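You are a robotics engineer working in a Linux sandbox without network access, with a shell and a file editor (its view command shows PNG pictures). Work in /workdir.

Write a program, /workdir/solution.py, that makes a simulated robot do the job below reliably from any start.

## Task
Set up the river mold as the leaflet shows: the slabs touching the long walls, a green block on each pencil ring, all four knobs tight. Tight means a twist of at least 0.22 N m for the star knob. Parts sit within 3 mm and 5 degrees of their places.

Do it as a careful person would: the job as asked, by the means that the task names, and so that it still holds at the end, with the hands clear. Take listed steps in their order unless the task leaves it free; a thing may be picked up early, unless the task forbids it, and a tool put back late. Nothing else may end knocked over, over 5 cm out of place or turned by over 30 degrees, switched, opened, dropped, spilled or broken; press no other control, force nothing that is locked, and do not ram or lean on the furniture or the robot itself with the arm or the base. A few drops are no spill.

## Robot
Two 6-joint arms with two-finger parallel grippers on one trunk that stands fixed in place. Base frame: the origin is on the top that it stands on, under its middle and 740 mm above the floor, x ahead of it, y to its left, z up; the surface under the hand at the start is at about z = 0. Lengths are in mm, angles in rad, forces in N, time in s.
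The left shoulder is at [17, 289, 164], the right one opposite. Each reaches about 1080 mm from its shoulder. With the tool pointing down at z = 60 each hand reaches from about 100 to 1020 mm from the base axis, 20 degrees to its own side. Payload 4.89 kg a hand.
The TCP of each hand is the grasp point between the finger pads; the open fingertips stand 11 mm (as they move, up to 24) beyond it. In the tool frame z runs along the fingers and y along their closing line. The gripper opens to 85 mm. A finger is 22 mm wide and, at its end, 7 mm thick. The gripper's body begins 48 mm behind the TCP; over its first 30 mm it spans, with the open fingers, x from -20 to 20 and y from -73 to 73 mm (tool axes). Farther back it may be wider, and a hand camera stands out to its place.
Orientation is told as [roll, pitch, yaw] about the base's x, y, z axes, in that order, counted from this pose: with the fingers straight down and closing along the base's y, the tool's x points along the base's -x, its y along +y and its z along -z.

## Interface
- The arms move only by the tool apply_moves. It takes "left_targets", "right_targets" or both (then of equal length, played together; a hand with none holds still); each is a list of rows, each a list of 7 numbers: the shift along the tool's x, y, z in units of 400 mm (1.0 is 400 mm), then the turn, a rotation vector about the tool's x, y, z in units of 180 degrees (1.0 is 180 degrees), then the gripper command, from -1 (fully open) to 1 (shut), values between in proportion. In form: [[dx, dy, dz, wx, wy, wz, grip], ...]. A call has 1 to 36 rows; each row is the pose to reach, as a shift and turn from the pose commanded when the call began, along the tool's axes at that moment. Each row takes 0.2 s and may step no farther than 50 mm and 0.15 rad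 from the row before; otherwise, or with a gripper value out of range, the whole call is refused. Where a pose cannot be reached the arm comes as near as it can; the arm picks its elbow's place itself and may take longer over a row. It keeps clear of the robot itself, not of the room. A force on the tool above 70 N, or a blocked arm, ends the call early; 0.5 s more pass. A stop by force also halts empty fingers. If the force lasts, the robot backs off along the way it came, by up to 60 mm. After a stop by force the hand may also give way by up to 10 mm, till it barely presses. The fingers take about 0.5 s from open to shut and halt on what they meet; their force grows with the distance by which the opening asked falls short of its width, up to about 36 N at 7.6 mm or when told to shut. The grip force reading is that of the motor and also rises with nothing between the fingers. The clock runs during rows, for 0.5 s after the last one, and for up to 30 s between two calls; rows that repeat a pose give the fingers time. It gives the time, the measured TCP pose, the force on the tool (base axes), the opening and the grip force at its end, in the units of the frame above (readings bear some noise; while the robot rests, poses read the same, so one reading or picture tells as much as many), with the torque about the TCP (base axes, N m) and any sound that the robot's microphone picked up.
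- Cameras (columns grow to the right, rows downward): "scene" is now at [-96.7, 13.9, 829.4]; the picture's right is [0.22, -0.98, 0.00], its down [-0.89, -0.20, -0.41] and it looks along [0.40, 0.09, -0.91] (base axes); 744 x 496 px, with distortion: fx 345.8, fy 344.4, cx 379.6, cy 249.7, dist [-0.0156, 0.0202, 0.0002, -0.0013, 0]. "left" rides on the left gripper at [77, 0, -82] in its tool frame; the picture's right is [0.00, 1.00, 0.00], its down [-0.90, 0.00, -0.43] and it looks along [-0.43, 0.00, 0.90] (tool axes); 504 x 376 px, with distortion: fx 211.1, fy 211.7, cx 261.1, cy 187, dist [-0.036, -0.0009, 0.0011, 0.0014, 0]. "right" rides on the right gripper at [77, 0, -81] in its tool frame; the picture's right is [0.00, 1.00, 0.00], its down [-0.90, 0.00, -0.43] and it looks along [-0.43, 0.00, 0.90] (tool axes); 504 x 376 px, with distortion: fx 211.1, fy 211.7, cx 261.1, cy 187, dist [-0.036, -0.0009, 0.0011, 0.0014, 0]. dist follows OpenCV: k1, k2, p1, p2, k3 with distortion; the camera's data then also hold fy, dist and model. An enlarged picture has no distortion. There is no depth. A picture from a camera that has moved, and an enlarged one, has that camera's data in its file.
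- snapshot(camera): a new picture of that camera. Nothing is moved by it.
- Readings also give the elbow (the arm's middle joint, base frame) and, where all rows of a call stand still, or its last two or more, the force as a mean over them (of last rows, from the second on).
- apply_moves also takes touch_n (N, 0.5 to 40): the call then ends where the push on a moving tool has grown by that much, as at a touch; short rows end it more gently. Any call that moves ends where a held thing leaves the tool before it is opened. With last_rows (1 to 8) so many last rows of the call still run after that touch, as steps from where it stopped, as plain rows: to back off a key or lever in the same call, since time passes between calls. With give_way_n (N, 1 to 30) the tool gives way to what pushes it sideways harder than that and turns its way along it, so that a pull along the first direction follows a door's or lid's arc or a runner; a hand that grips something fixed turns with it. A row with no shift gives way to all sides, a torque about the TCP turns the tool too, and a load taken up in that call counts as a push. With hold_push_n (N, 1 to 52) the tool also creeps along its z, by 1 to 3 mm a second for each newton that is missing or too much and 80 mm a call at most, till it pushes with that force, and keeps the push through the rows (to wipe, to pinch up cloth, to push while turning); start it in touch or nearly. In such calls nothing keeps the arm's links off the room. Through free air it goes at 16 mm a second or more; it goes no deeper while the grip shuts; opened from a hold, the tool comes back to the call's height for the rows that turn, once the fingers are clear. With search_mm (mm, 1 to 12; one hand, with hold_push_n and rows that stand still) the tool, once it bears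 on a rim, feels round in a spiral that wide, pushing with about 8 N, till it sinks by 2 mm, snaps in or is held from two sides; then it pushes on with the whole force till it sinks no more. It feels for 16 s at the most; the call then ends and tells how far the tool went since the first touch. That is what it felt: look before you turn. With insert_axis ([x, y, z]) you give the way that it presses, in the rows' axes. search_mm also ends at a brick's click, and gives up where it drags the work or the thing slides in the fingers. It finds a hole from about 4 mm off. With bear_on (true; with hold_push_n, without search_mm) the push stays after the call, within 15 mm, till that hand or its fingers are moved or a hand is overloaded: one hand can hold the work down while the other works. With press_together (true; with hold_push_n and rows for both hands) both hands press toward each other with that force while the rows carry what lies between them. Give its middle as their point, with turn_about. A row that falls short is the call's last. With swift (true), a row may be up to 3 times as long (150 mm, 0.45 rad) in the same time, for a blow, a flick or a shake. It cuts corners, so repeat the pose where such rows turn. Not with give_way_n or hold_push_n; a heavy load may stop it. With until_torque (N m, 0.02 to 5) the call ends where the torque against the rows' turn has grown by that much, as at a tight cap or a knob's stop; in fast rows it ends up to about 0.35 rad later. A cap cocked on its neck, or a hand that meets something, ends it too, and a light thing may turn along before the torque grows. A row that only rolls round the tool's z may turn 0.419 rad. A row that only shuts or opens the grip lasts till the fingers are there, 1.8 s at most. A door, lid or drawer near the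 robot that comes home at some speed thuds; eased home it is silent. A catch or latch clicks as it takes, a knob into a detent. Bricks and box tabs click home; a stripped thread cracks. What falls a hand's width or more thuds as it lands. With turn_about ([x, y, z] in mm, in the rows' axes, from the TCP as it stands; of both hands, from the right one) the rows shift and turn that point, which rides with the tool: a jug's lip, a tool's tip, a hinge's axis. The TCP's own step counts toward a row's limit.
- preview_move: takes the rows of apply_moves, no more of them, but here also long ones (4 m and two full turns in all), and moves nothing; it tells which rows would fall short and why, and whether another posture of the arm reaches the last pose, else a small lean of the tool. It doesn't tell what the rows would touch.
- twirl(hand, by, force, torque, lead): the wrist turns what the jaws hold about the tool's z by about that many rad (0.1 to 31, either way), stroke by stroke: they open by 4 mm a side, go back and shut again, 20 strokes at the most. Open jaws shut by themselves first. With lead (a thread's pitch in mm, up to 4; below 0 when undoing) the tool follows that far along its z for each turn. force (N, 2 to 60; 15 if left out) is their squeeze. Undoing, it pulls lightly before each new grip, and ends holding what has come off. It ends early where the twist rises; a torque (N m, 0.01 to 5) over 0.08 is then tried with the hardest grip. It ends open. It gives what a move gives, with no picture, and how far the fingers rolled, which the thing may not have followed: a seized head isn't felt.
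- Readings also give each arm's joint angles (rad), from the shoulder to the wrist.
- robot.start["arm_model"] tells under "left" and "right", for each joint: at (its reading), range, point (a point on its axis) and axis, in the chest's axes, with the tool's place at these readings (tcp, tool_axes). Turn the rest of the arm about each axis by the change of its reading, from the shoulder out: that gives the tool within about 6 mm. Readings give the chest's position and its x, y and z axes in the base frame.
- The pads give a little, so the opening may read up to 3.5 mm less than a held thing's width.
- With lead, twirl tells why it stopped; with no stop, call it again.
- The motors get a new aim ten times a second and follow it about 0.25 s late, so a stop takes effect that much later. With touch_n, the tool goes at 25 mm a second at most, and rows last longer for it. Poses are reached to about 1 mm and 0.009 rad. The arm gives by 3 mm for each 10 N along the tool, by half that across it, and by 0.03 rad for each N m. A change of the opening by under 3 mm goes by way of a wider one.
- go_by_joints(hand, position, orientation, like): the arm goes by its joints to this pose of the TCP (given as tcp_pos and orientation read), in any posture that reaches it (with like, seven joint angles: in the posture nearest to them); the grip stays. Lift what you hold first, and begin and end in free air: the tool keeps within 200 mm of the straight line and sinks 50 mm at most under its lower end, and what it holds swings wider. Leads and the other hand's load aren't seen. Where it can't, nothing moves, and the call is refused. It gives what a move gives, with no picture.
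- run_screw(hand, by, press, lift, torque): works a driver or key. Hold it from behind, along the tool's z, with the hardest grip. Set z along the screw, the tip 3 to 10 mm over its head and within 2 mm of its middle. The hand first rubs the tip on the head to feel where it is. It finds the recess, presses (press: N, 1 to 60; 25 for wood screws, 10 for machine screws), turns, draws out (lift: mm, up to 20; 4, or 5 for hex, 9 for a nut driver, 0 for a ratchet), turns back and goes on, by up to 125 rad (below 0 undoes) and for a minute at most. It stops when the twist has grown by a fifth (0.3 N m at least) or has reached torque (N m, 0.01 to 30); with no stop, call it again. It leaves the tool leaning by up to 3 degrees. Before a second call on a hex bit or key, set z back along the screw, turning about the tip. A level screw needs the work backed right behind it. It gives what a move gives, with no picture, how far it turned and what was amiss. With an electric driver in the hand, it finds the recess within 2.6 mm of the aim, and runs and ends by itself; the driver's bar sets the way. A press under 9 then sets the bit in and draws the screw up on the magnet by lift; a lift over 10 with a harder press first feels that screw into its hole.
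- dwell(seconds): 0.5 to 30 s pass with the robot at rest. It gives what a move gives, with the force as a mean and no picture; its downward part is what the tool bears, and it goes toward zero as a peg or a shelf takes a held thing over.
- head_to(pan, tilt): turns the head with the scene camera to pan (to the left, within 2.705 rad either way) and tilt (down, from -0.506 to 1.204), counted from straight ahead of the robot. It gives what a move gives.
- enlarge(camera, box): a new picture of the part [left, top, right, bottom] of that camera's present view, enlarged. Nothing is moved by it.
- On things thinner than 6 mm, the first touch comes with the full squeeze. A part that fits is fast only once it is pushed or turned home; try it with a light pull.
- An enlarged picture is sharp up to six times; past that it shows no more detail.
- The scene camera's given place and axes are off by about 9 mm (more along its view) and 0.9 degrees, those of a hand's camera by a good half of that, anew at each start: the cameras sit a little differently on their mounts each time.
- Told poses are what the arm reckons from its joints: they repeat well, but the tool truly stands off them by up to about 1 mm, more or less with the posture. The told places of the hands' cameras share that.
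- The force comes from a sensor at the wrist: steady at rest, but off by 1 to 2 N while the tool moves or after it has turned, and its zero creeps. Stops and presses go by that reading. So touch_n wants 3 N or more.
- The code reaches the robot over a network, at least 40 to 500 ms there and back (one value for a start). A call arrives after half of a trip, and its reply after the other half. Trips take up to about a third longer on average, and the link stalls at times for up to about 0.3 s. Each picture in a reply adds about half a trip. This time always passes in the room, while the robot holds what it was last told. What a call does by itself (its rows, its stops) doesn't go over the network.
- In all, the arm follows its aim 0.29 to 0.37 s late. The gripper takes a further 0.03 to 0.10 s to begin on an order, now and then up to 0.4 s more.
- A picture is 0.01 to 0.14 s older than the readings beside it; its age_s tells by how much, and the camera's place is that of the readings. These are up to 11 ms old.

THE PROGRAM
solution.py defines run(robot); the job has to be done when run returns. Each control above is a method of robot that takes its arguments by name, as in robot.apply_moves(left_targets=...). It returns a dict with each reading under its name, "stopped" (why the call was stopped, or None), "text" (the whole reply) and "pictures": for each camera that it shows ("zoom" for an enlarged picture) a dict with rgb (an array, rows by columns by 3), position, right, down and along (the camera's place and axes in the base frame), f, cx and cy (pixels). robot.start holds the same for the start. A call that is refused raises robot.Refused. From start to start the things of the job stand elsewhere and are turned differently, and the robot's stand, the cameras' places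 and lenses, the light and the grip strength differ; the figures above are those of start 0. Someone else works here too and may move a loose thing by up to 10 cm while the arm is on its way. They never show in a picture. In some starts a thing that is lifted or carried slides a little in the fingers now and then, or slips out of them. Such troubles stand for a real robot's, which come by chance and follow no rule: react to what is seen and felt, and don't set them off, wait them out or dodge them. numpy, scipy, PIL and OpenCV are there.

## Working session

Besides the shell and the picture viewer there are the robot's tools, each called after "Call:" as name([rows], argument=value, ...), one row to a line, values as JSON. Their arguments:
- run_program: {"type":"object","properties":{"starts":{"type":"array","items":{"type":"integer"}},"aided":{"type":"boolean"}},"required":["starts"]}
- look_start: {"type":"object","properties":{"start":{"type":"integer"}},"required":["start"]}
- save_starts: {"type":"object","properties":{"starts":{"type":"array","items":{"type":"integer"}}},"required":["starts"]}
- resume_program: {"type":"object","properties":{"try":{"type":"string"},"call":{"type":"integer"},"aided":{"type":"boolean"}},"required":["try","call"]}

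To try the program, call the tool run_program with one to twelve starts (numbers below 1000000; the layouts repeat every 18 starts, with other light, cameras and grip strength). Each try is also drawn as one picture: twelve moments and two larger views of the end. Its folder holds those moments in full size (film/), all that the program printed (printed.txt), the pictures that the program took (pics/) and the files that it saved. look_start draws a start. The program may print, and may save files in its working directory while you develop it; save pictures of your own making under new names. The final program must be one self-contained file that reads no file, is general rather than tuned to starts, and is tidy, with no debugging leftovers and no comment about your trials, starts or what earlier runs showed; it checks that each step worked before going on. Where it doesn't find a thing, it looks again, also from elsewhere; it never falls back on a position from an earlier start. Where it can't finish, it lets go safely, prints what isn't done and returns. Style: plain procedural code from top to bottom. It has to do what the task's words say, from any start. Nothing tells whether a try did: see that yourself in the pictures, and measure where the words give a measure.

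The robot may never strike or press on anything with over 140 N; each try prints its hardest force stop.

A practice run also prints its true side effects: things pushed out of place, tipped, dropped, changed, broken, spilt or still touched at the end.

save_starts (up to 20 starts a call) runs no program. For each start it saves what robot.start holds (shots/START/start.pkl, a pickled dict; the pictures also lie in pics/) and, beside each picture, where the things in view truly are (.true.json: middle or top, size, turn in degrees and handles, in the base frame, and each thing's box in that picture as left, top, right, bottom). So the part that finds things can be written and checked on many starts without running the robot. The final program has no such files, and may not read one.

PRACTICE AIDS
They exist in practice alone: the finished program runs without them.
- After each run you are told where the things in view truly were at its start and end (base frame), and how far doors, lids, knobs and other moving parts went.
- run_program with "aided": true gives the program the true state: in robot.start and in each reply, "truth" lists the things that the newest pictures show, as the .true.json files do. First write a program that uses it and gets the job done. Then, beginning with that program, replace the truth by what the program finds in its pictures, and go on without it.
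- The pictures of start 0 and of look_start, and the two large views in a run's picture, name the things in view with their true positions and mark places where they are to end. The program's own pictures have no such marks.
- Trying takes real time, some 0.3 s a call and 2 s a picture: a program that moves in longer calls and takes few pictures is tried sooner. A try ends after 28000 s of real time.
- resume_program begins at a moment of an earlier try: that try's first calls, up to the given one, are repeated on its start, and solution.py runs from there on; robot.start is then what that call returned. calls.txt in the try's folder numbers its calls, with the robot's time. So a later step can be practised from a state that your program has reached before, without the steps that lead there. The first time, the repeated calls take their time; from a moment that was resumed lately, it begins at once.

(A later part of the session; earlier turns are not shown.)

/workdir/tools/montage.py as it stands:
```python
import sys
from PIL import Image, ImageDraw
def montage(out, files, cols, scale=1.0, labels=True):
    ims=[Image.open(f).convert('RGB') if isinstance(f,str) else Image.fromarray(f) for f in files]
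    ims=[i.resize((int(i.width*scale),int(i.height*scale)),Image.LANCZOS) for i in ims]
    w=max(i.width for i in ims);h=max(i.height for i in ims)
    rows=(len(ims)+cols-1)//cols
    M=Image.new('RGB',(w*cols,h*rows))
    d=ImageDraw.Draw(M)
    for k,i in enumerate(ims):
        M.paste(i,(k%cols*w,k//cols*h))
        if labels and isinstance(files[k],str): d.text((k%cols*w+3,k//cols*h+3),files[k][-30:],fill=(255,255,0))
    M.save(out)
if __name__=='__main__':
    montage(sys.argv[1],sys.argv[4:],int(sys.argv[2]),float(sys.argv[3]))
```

View /workdir/tmp/m1.png

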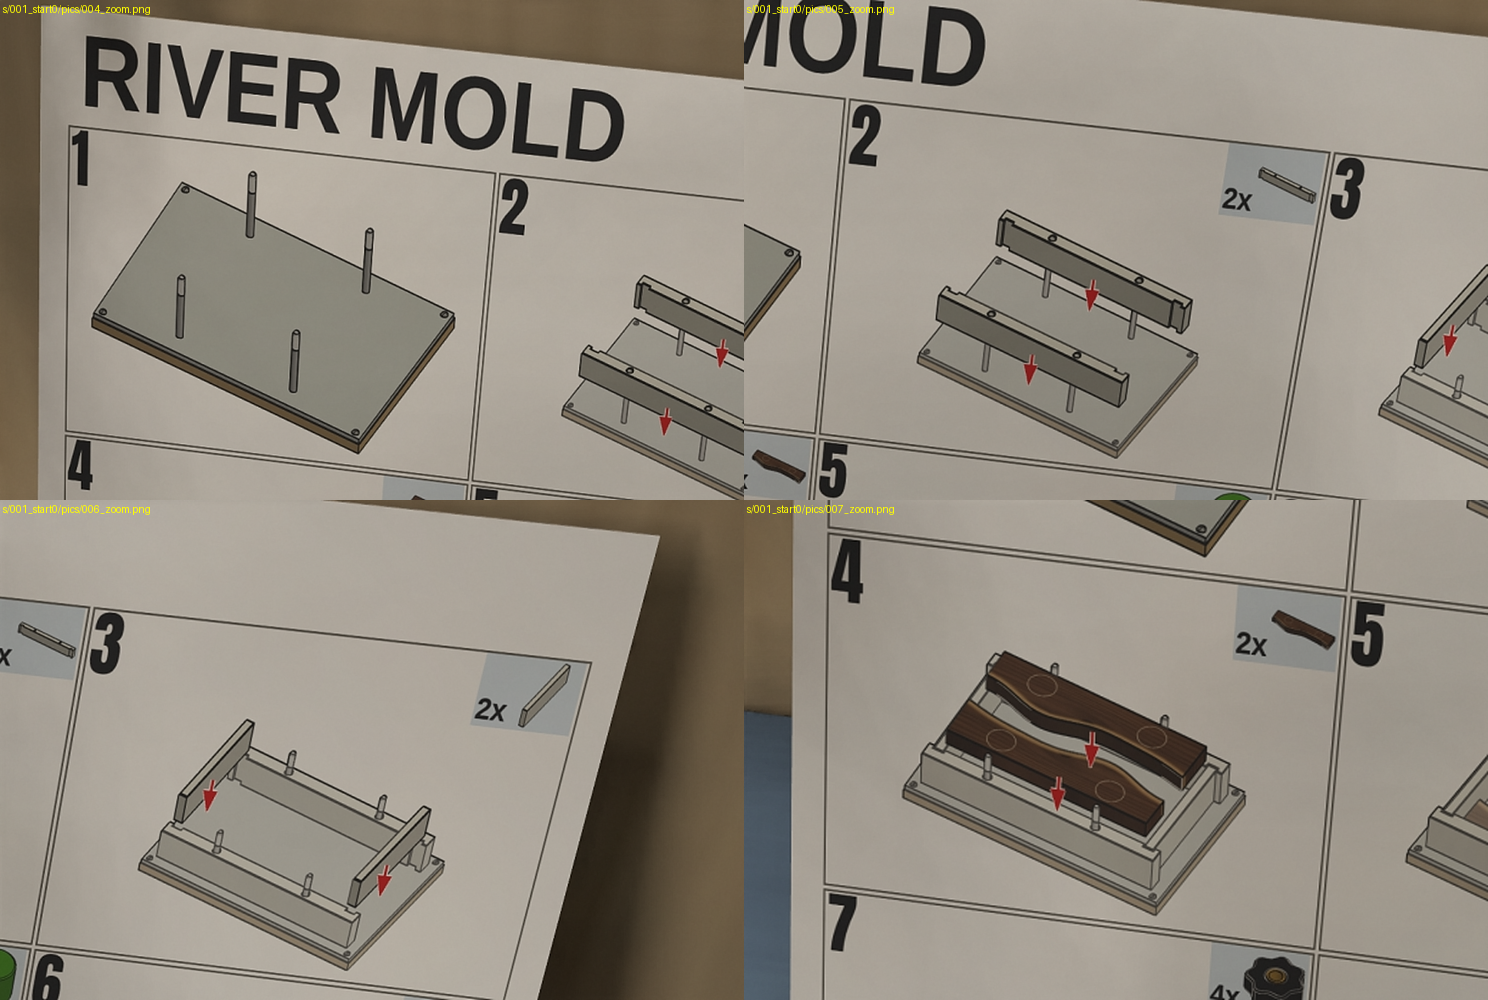

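View /workdir/tmp/m2.png

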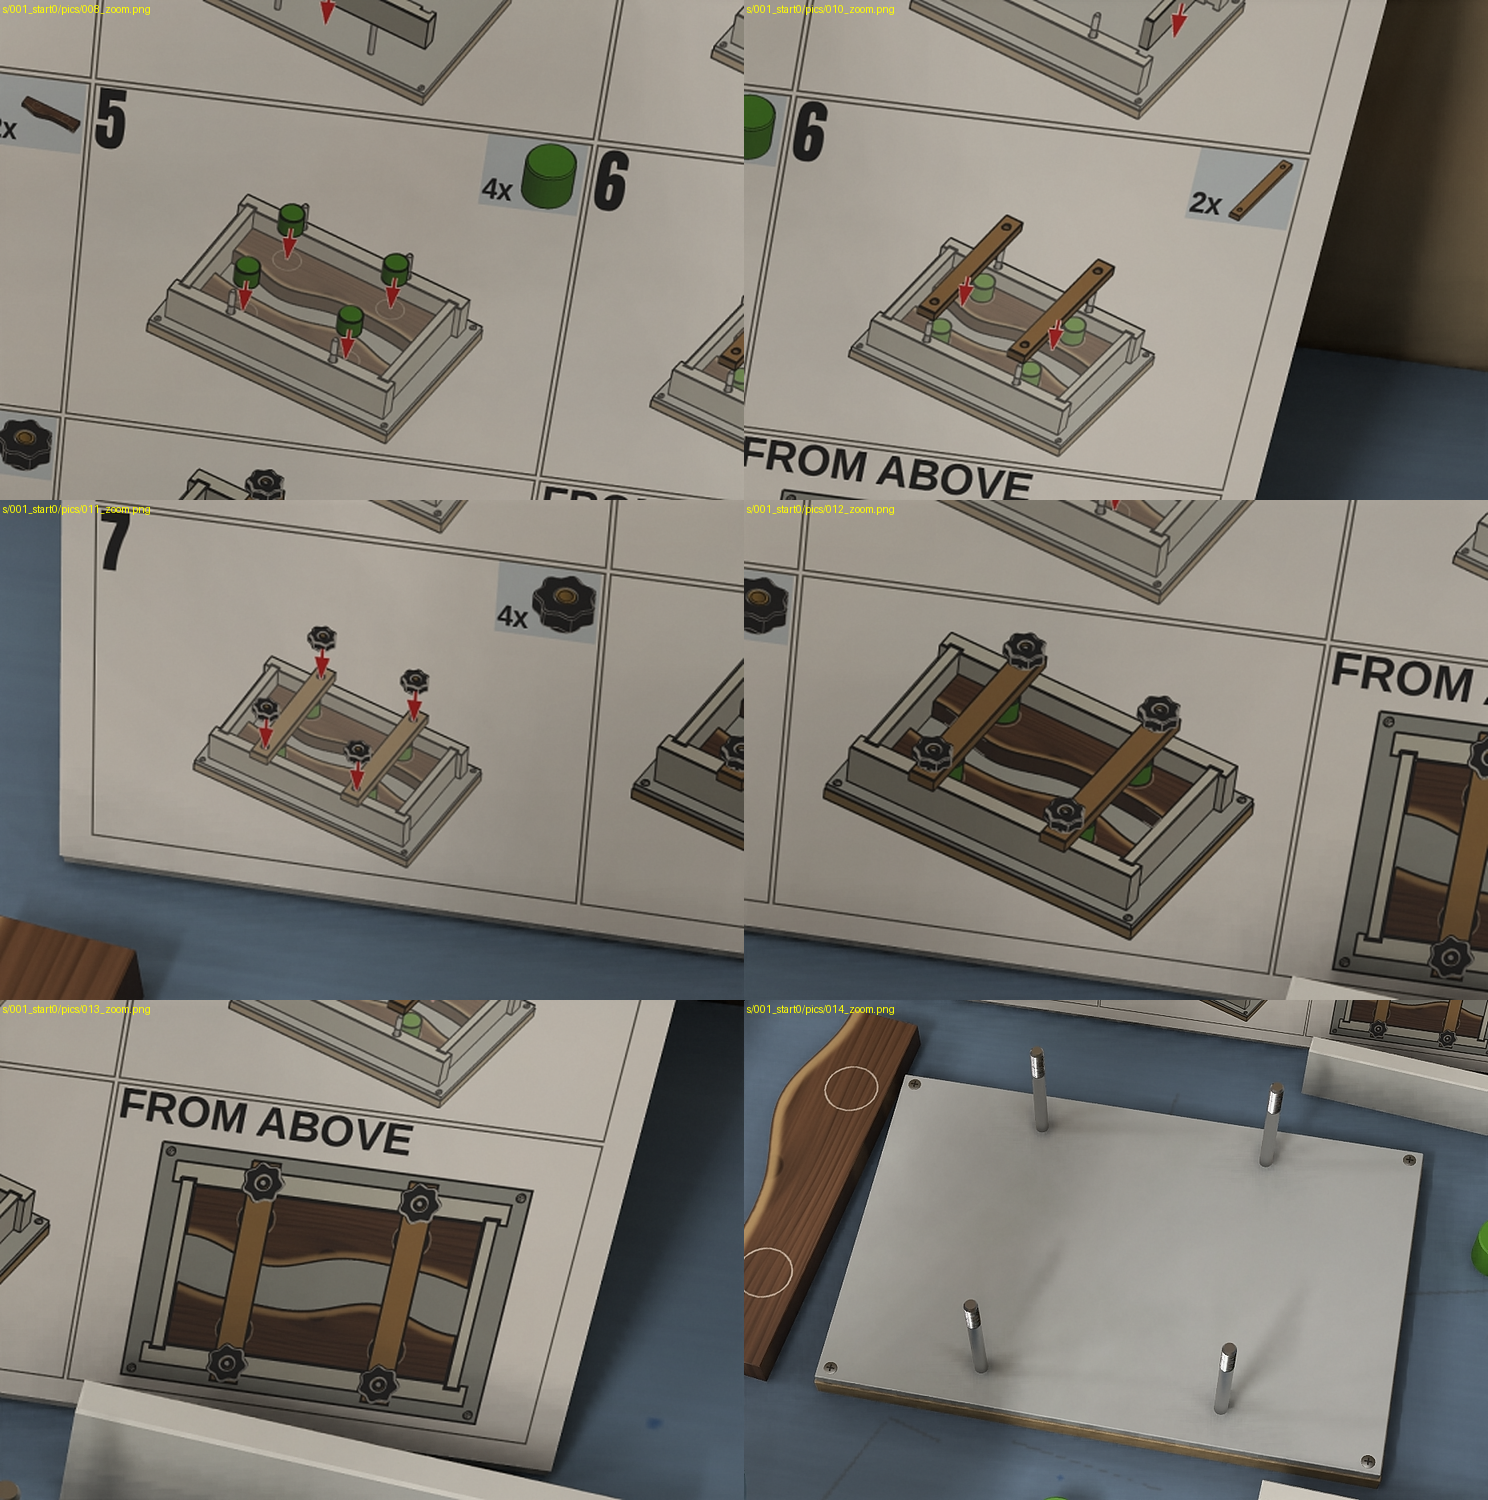

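```bash
cd /workdir; python3 tools/montage.py tmp/m1.png 2 1 shots/{1,2,3,4,5,6}/pics/000_scene.png; python3 tools/montage.py tmp/m2.png 3 0.8 shots/{7,8,9,10,11,12,13,14,15,16,17,0}/pics/000_scene.png
python3 - <<'E'
import json,pickle
for s in range(18):
    d=pickle.load(open(f'shots/{s}/start.pkl','rb'))
    T={}
    for c in ['scene','left','right']:
        for t in json.load(open(f'shots/{s}/pics/000_{c}.true.json'))['things']:
            T[(t['name'],tuple(t.get('centre',t.get('top'))))]=t
    print(s,d['left_tcp_pos'],d['right_tcp_pos'],d['head pan, tilt'],d['chest position'],d['pictures']['scene']['position'], d['pictures']['scene']['f'],d['pictures']['left']['f'])
    for n in sorted(set(k[0] for k in T)):
        print('   ',n,set(tuple(t['size']) for k,t in T.items() if k[0]==n),[(int(k[1][0]),int(k[1][1]),int(t['yaw'])) for k,t in T.items() if k[0]==n], set((k[1][2],t['tilt']) for k,t in T.items() if k[0]==n))
E
```

```text
0 [640.9, 91.0, 280.0] [323.1, -348.2, 298.4] [0.216, 1.15] [-0.1, 0.1, 164.0] [-96.7  13.9 829.4] 345.8 211.1
    clamp bar {(26.0, 208.0, 14.0)} [(428, -290, -87), (461, -228, 94)] {(7.0, 0)}
    hold-down block {(30.0, 30.0, 24.0)} [(196, 98, 43), (61, -174, -98), (147, -72, 17), (422, -126, -45)] {(12.0, 0)}
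    long wall {(300.0, 20.0, 44.0)} [(327, 514, 5), (365, 621, -160)] {(22.0, 0)}
    short wall {(12.0, 159.0, 44.0)} [(519, -74, -5), (225, -88, 178)] {(22.0, 0)}
    star knob {(37.0, 37.0, 19.0)} [(419, -416, -16), (254, -344, 71), (609, -326, 14), (285, -165, 122)] {(10.0, 0)}
    walnut slab {(258.0, 63.0, 20.0)} [(390, 302, 173), (404, 417, -5)] {(10.0, 0)}
1 [541.8, 145.4, 347.2] [479.5, -291.1, 303.0] [0.157, 1.089] [-0.1, 0.1, 163.9] [-91.1  10.8 833.5] 378.5 211.1
    clamp bar {(26.0, 208.0, 14.0)} [(431, -441, -86), (508, -351, -111)] {(7.0, 0)}
    hold-down block {(30.0, 30.0, 24.0)} [(279, -225, -48), (489, -176, -33), (222, 178, -109), (424, -194, -179)] {(12.0, 0)}
    long wall {(300.0, 20.0, 44.0)} [(378, 582, -171), (517, 507, 173)] {(22.0, 0)}
    short wall {(12.0, 159.0, 44.0)} [(366, -126, -73), (202, -66, -33)] {(22.0, 0)}
    star knob {(37.0, 37.0, 19.0)} [(84, -122, -38), (178, -272, -122), (289, -359, -89), (564, -182, 22)] {(10.0, 0)}
    walnut slab {(258.0, 63.0, 20.0)} [(392, 317, 180), (336, 419, -4)] {(10.0, 0)}
2 [553.5, 91.1, 324.1] [562.2, -301.3, 346.6] [0.188, 1.082] [0.1, 0.1, 164.1] [-90.8  13.2 834.1] 370.6 211.1
    clamp bar {(26.0, 208.0, 14.0)} [(552, -252, -76), (349, -332, -87)] {(7.0, 0)}
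    hold-down block {(30.0, 30.0, 24.0)} [(195, -25, 63), (231, 32, 47), (226, 93, -164), (492, -377, -171)] {(12.0, 0)}
    long wall {(300.0, 20.0, 44.0)} [(425, 615, 172), (514, 469, 4)] {(22.0, 0)}
    short wall {(12.0, 159.0, 44.0)} [(386, -98, 79), (345, -186, -103)] {(22.0, 0)}
    star knob {(37.0, 37.0, 19.0)} [(181, -94, -148), (398, -437, 106), (305, -262, -56), (151, -224, -119)] {(10.0, 0)}
    walnut slab {(258.0, 63.0, 20.0)} [(159, 273, 17), (361, 394, -1)] {(10.0, 0)}
3 [467.3, 84.4, 372.4] [492.6, -377.3, 278.3] [0.099, 1.1] [-0.2, -0.0, 164.0] [-91.4   6.8 832.7] 371.0 211.1
    clamp bar {(26.0, 208.0, 14.0)} [(471, -272, -87), (178, -315, 84)] {(7.0, 0)}
    hold-down block {(30.0, 30.0, 24.0)} [(249, -413, 163), (499, 38, -69), (113, -142, -19), (223, -118, -67)] {(12.0, 0)}
    long wall {(300.0, 20.0, 44.0)} [(457, 506, 9), (380, 580, -2)] {(22.0, 0)}
    short wall {(12.0, 159.0, 44.0)} [(436, -133, -86), (461, -203, -104)] {(22.0, 0)}
    star knob {(37.0, 37.0, 19.0)} [(401, -407, 149), (328, -222, -169), (579, -338, 78), (165, -56, 44)] {(10.0, 0)}
    walnut slab {(258.0, 63.0, 20.0)} [(373, 310, 0), (327, 404, -172)] {(10.0, 0)}
4 [597.2, 150.5, 293.9] [584.1, -384.3, 305.2] [0.209, 1.107] [0.1, -0.0, 163.9] [-93.   14.3 832.4] 392.6 211.1
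    clamp bar {(26.0, 208.0, 14.0)} [(486, -275, -87), (468, -328, -91)] {(7.0, 0)}
    hold-down block {(30.0, 30.0, 24.0)} [(285, -165, -169), (610, -201, 177), (140, 97, -147), (170, 45, 3)] {(12.0, 0)}
    leaflet {(420.0, 193.0, 265.0)} [(615, 82, -96)] {(133.0, 0)}
    long wall {(300.0, 20.0, 44.0)} [(403, 476, -5), (431, 585, -20)] {(22.0, 0)}
    short wall {(12.0, 159.0, 44.0)} [(466, -409, 81), (448, -175, -90)] {(22.0, 0)}
    star knob {(37.0, 37.0, 19.0)} [(423, -131, 173), (100, -169, -78)] {(10.0, 0)}
    walnut slab {(258.0, 63.0, 20.0)} [(293, 304, 5), (373, 400, 0)] {(10.0, 0)}
5 [640.5, 93.5, 282.5] [467.4, -416.3, 324.0] [0.045, 1.054] [0.1, 0.1, 164.1] [-87.6   3.3 836. ] 304.4 211.1
    clamp bar {(26.0, 208.0, 14.0)} [(574, -256, -86), (453, -327, -90)] {(7.0, 0)}
    hold-down block {(30.0, 30.0, 24.0)} [(498, 81, -128), (356, -209, 170), (415, -247, 84), (198, 104, -125)] {(12.0, 0)}
    leaflet {(420.0, 193.0, 265.0)} [(639, 127, -90)] {(133.0, 0)}
    long wall {(300.0, 20.0, 44.0)} [(526, 485, 4)] {(22.0, 0)}
    short wall {(12.0, 159.0, 44.0)} [(402, -111, -82), (410, -161, -85)] {(22.0, 0)}
    star knob {(37.0, 37.0, 19.0)} [(231, -246, 133), (334, -438, -64), (420, -417, -131), (221, -314, -134)] {(10.0, 0)}
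    walnut slab {(258.0, 63.0, 20.0)} [(283, 315, 0), (354, 409, 1)] {(10.0, 0)}
6 [542.4, 143.4, 279.2] [511.8, -387.3, 284.3] [0.188, 1.098] [-0.2, -0.2, 164.0] [-92.2  12.9 832.9] 370.5 211.1
    clamp bar {(26.0, 208.0, 14.0)} [(462, -269, -90), (584, -380, 80)] {(7.0, 0)}
    hold-down block {(30.0, 30.0, 24.0)} [(314, -155, 92), (111, 11, -81), (286, -259, 4), (184, 137, -163)] {(12.0, 0)}
    leaflet {(420.0, 193.0, 265.0)} [(647, 149, -90)] {(133.0, 0)}
    long wall {(300.0, 20.0, 44.0)} [(455, 471, 5), (357, 590, -172)] {(22.0, 0)}
    short wall {(12.0, 159.0, 44.0)} [(473, -97, -85), (534, -193, 117)] {(22.0, 0)}
    star knob {(37.0, 37.0, 19.0)} [(227, -156, -150), (268, -391, 127), (382, -199, -15)] {(10.0, 0)}
    walnut slab {(258.0, 63.0, 20.0)} [(373, 310, 0), (373, 400, 0)] {(10.0, 0)}
7 [560.9, 6.4, 319.3] [470.0, -481.3, 288.3] [0.129, 1.108] [-0.2, -0.0, 163.9] [-92.3   8.7 832.2] 382.6 211.1
    clamp bar {(26.0, 208.0, 14.0)} [(490, -267, -82), (469, -333, -88)] {(7.0, 0)}
    hold-down block {(30.0, 30.0, 24.0)} [(281, -151, -109), (331, -271, -144), (215, -186, -5), (195, 102, -100)] {(12.0, 0)}
    leaflet {(420.0, 193.0, 265.0)} [(647, 148, -90)] {(133.0, 0)}
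    short wall {(12.0, 159.0, 44.0)} [(166, -87, -3), (641, -154, 65)] {(22.0, 0)}
    star knob {(37.0, 37.0, 19.0)} [(61, -292, -154), (68, -178, -88), (441, -137, -126), (242, -391, 145)] {(10.0, 0)}
    walnut slab {(258.0, 63.0, 20.0)} [(398, 311, -1), (383, 405, 0)] {(10.0, 0)}
8 [557.4, 67.1, 376.0] [477.9, -402.1, 312.1] [0.239, 1.012] [-0.2, 0.0, 164.2] [-86.5  17.9 839. ] 292.2 211.1
    clamp bar {(26.0, 208.0, 14.0)} [(494, -279, -84), (469, -380, -114)] {(7.0, 0)}
    hold-down block {(30.0, 30.0, 24.0)} [(228, -257, 132), (217, -450, -37), (227, -153, 155), (227, -323, 109)] {(12.0, 0)}
    long wall {(300.0, 20.0, 44.0)} [(339, 578, -8), (311, 486, -175)] {(22.0, 0)}
    short wall {(12.0, 159.0, 44.0)} [(454, -130, -93), (445, -191, 71)] {(22.0, 0)}
    star knob {(37.0, 37.0, 19.0)} [(198, 78, 177), (209, -80, -19), (129, -177, 107), (316, -252, -132)] {(10.0, 0)}
    walnut slab {(258.0, 63.0, 20.0)} [(242, 306, 4), (304, 412, 1)] {(10.0, 0)}
9 [388.6, -2.8, 375.9] [335.0, -336.1, 328.3] [0.22, 1.103] [0.1, -0.1, 163.9] [-93.   14.9 832.5] 316.9 211.1
    clamp bar {(26.0, 208.0, 14.0)} [(498, -269, -87), (453, -327, -90)] {(7.0, 0)}
    hold-down block {(30.0, 30.0, 24.0)} [(197, 13, -36), (309, -312, -4), (240, -206, -26), (53, -278, -58)] {(12.0, 0)}
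    long wall {(300.0, 20.0, 44.0)} [(374, 502, -8), (267, 620, -8)] {(22.0, 0)}
    short wall {(12.0, 159.0, 44.0)} [(411, -149, 86), (368, -430, 162)] {(22.0, 0)}
    star knob {(37.0, 37.0, 19.0)} [(369, -208, 151), (479, -458, -164), (304, -210, 162), (533, -145, 56)] {(10.0, 0)}
    walnut slab {(258.0, 63.0, 20.0)} [(366, 307, 1), (340, 419, 2)] {(10.0, 0)}
10 [559.9, 38.9, 326.4] [336.1, -335.1, 377.0] [0.243, 1.124] [0.1, 0.1, 164.1] [-94.9  16.1 831.2] 329.5 211.1
    clamp bar {(26.0, 208.0, 14.0)} [(454, -275, 91), (538, -386, -125)] {(7.0, 0)}
    hold-down block {(30.0, 30.0, 24.0)} [(536, -91, 109), (143, -292, -86), (310, -381, 94), (244, -319, -85)] {(12.0, 0)}
    leaflet {(420.0, 193.0, 265.0)} [(633, 165, -95)] {(133.0, 0)}
    long wall {(300.0, 20.0, 44.0)} [(483, 477, 2)] {(22.0, 0)}
    short wall {(12.0, 159.0, 44.0)} [(161, 77, 13), (520, -172, -113)] {(22.0, 0)}
    star knob {(37.0, 37.0, 19.0)} [(47, -220, 41), (185, -87, -74), (390, -140, -178), (266, -202, -152)] {(10.0, 0)}
    walnut slab {(258.0, 63.0, 20.0)} [(358, 307, 0), (350, 396, -5)] {(10.0, 0)}
11 [548.4, 119.3, 285.7] [470.4, -306.0, 360.2] [0.147, 1.124] [-0.1, -0.1, 164.0] [-93.8   9.8 831.1] 371.6 211.1
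    clamp bar {(26.0, 208.0, 14.0)} [(385, -256, -86), (450, -395, 132)] {(7.0, 0)}
    hold-down block {(30.0, 30.0, 24.0)} [(239, -287, 34), (151, 1, 6), (103, -219, 37), (420, -154, 171)] {(12.0, 0)}
    leaflet {(420.0, 193.0, 265.0)} [(632, 113, -92)] {(133.0, 0)}
    long wall {(300.0, 20.0, 44.0)} [(375, 474, 0), (419, 565, 15)] {(22.0, 0)}
    short wall {(12.0, 159.0, 44.0)} [(430, -110, -93), (400, -196, -90)] {(22.0, 0)}
    star knob {(37.0, 37.0, 19.0)} [(276, -131, -77), (89, -32, 38), (309, -347, 103)] {(10.0, 0)}
    walnut slab {(258.0, 63.0, 20.0)} [(353, 314, 3), (395, 410, 0)] {(10.0, 0)}
12 [386.0, -40.0, 331.9] [297.0, -369.8, 322.6] [0.087, 1.098] [-0.0, 0.1, 164.2] [-91.    5.9 832.6] 292.4 211.1
    clamp bar {(26.0, 208.0, 14.0)} [(417, -275, -97), (485, -405, 108)] {(7.0, 0)}
    hold-down block {(30.0, 30.0, 24.0)} [(160, 48, -47), (171, -253, 135), (314, -142, -69), (261, -308, -175)] {(12.0, 0)}
    long wall {(300.0, 20.0, 44.0)} [(429, 497, 0), (358, 573, 173)] {(22.0, 0)}
    short wall {(12.0, 159.0, 44.0)} [(430, -142, -69), (525, -216, -83)] {(22.0, 0)}
    star knob {(37.0, 37.0, 19.0)} [(250, -431, 53), (45, -133, -174), (152, -160, -143), (21, -224, -37)] {(10.0, 0)}
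    walnut slab {(258.0, 63.0, 20.0)} [(237, 313, 177), (347, 410, 4)] {(10.0, 0)}
13 [559.0, 48.4, 318.7] [338.2, -333.1, 376.8] [0.173, 1.108] [0.2, 0.1, 164.1] [-92.8  11.7 832.2] 360.5 211.1
    clamp bar {(26.0, 208.0, 14.0)} [(384, -273, 76), (367, -355, 94)] {(7.0, 0)}
    hold-down block {(30.0, 30.0, 24.0)} [(142, -66, -42), (145, 2, 51), (474, -192, 144), (273, -183, -77)] {(12.0, 0)}
    long wall {(300.0, 20.0, 44.0)} [(342, 480, 2), (323, 601, -6)] {(22.0, 0)}
    short wall {(12.0, 159.0, 44.0)} [(473, -424, -103), (427, -114, 114)] {(22.0, 0)}
    star knob {(37.0, 37.0, 19.0)} [(96, -264, -29), (238, -111, -66), (176, -176, 42), (320, -430, 7)] {(10.0, 0)}
    walnut slab {(258.0, 63.0, 20.0)} [(345, 314, 4), (422, 411, 2)] {(10.0, 0)}
14 [560.6, -23.5, 313.7] [486.4, -530.4, 382.0] [0.147, 1.082] [-0.1, -0.1, 163.9] [-90.4  10.2 834. ] 361.1 211.1
    clamp bar {(26.0, 208.0, 14.0)} [(426, -314, -90), (637, -378, 7)] {(7.0, 0)}
    hold-down block {(30.0, 30.0, 24.0)} [(189, -41, -63), (383, -425, -45), (133, -97, 33), (259, -154, -3)] {(12.0, 0)}
    leaflet {(420.0, 193.0, 265.0)} [(622, 115, -92)] {(133.0, 0)}
    long wall {(300.0, 20.0, 44.0)} [(369, 426, 0), (367, 565, 142)] {(22.0, 0)}
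    short wall {(12.0, 159.0, 44.0)} [(440, -172, -96), (453, -240, -112)] {(22.0, 0)}
    star knob {(37.0, 37.0, 19.0)} [(178, -195, 177), (445, -414, 54), (261, -319, 68)] {(10.0, 0)}
    walnut slab {(258.0, 63.0, 20.0)} [(370, 259, -1), (333, 356, -1)] {(10.0, 0)}
15 [472.0, -49.7, 294.0] [285.9, -379.8, 301.2] [0.134, 1.07] [-0.0, 0.0, 164.1] [-89.3   9.5 834.9] 352.1 211.1
    clamp bar {(26.0, 208.0, 14.0)} [(514, -306, 83), (242, -143, -88)] {(7.0, 0)}
    hold-down block {(30.0, 30.0, 24.0)} [(236, 100, 167), (184, -273, 10), (411, -392, -113), (316, -246, 86)] {(12.0, 0)}
    leaflet {(420.0, 193.0, 265.0)} [(637, 56, -93)] {(133.0, 0)}
    short wall {(12.0, 159.0, 44.0)} [(532, -208, -83), (291, -372, 8)] {(22.0, 0)}
    star knob {(37.0, 37.0, 19.0)} [(257, -212, -8), (397, -181, -34), (160, 49, -67), (172, -337, 81)] {(10.0, 0)}
    walnut slab {(258.0, 63.0, 20.0)} [(297, 317, -180), (275, 402, -2)] {(10.0, 0)}
16 [474.3, 14.4, 296.4] [326.3, -344.9, 323.0] [0.143, 1.127] [-0.0, 0.1, 163.9] [-94.    9.5 830.8] 391.8 211.1
    clamp bar {(26.0, 208.0, 14.0)} [(514, -229, -89), (535, -378, -99)] {(7.0, 0)}
    hold-down block {(30.0, 30.0, 24.0)} [(217, -293, -139), (102, -214, -18), (205, -33, 111), (501, -14, 115)] {(12.0, 0)}
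    long wall {(300.0, 20.0, 44.0)} [(363, 475, 4), (337, 550, -176)] {(22.0, 0)}
    short wall {(12.0, 159.0, 44.0)} [(368, -168, -97), (510, -274, 88)] {(22.0, 0)}
    star knob {(37.0, 37.0, 19.0)} [(336, -294, 97), (313, -414, -101), (143, 34, -109), (243, -353, 71)] {(10.0, 0)}
    walnut slab {(258.0, 63.0, 20.0)} [(331, 309, 4), (373, 400, 0)] {(10.0, 0)}
17 [541.3, 147.3, 368.1] [494.6, -264.5, 370.3] [0.103, 1.08] [0.1, -0.0, 164.0] [-89.9   7.2 834.1] 291.3 211.1
    clamp bar {(26.0, 208.0, 14.0)} [(484, -210, -110), (487, -312, 80)] {(7.0, 0)}
    hold-down block {(30.0, 30.0, 24.0)} [(234, 7, -169), (176, 127, -17), (110, -245, 9), (149, 72, -79)] {(12.0, 0)}
    long wall {(300.0, 20.0, 44.0)} [(462, 480, -8), (513, 582, -15)] {(22.0, 0)}
    short wall {(12.0, 159.0, 44.0)} [(458, -392, 72), (186, -124, -1)] {(22.0, 0)}
    star knob {(37.0, 37.0, 19.0)} [(263, -198, -172), (408, -120, 53), (542, -98, 8), (210, -312, -126)] {(10.0, 0)}
    walnut slab {(258.0, 63.0, 20.0)} [(365, 313, 2), (314, 402, 0)] {(10.0, 0)}
```

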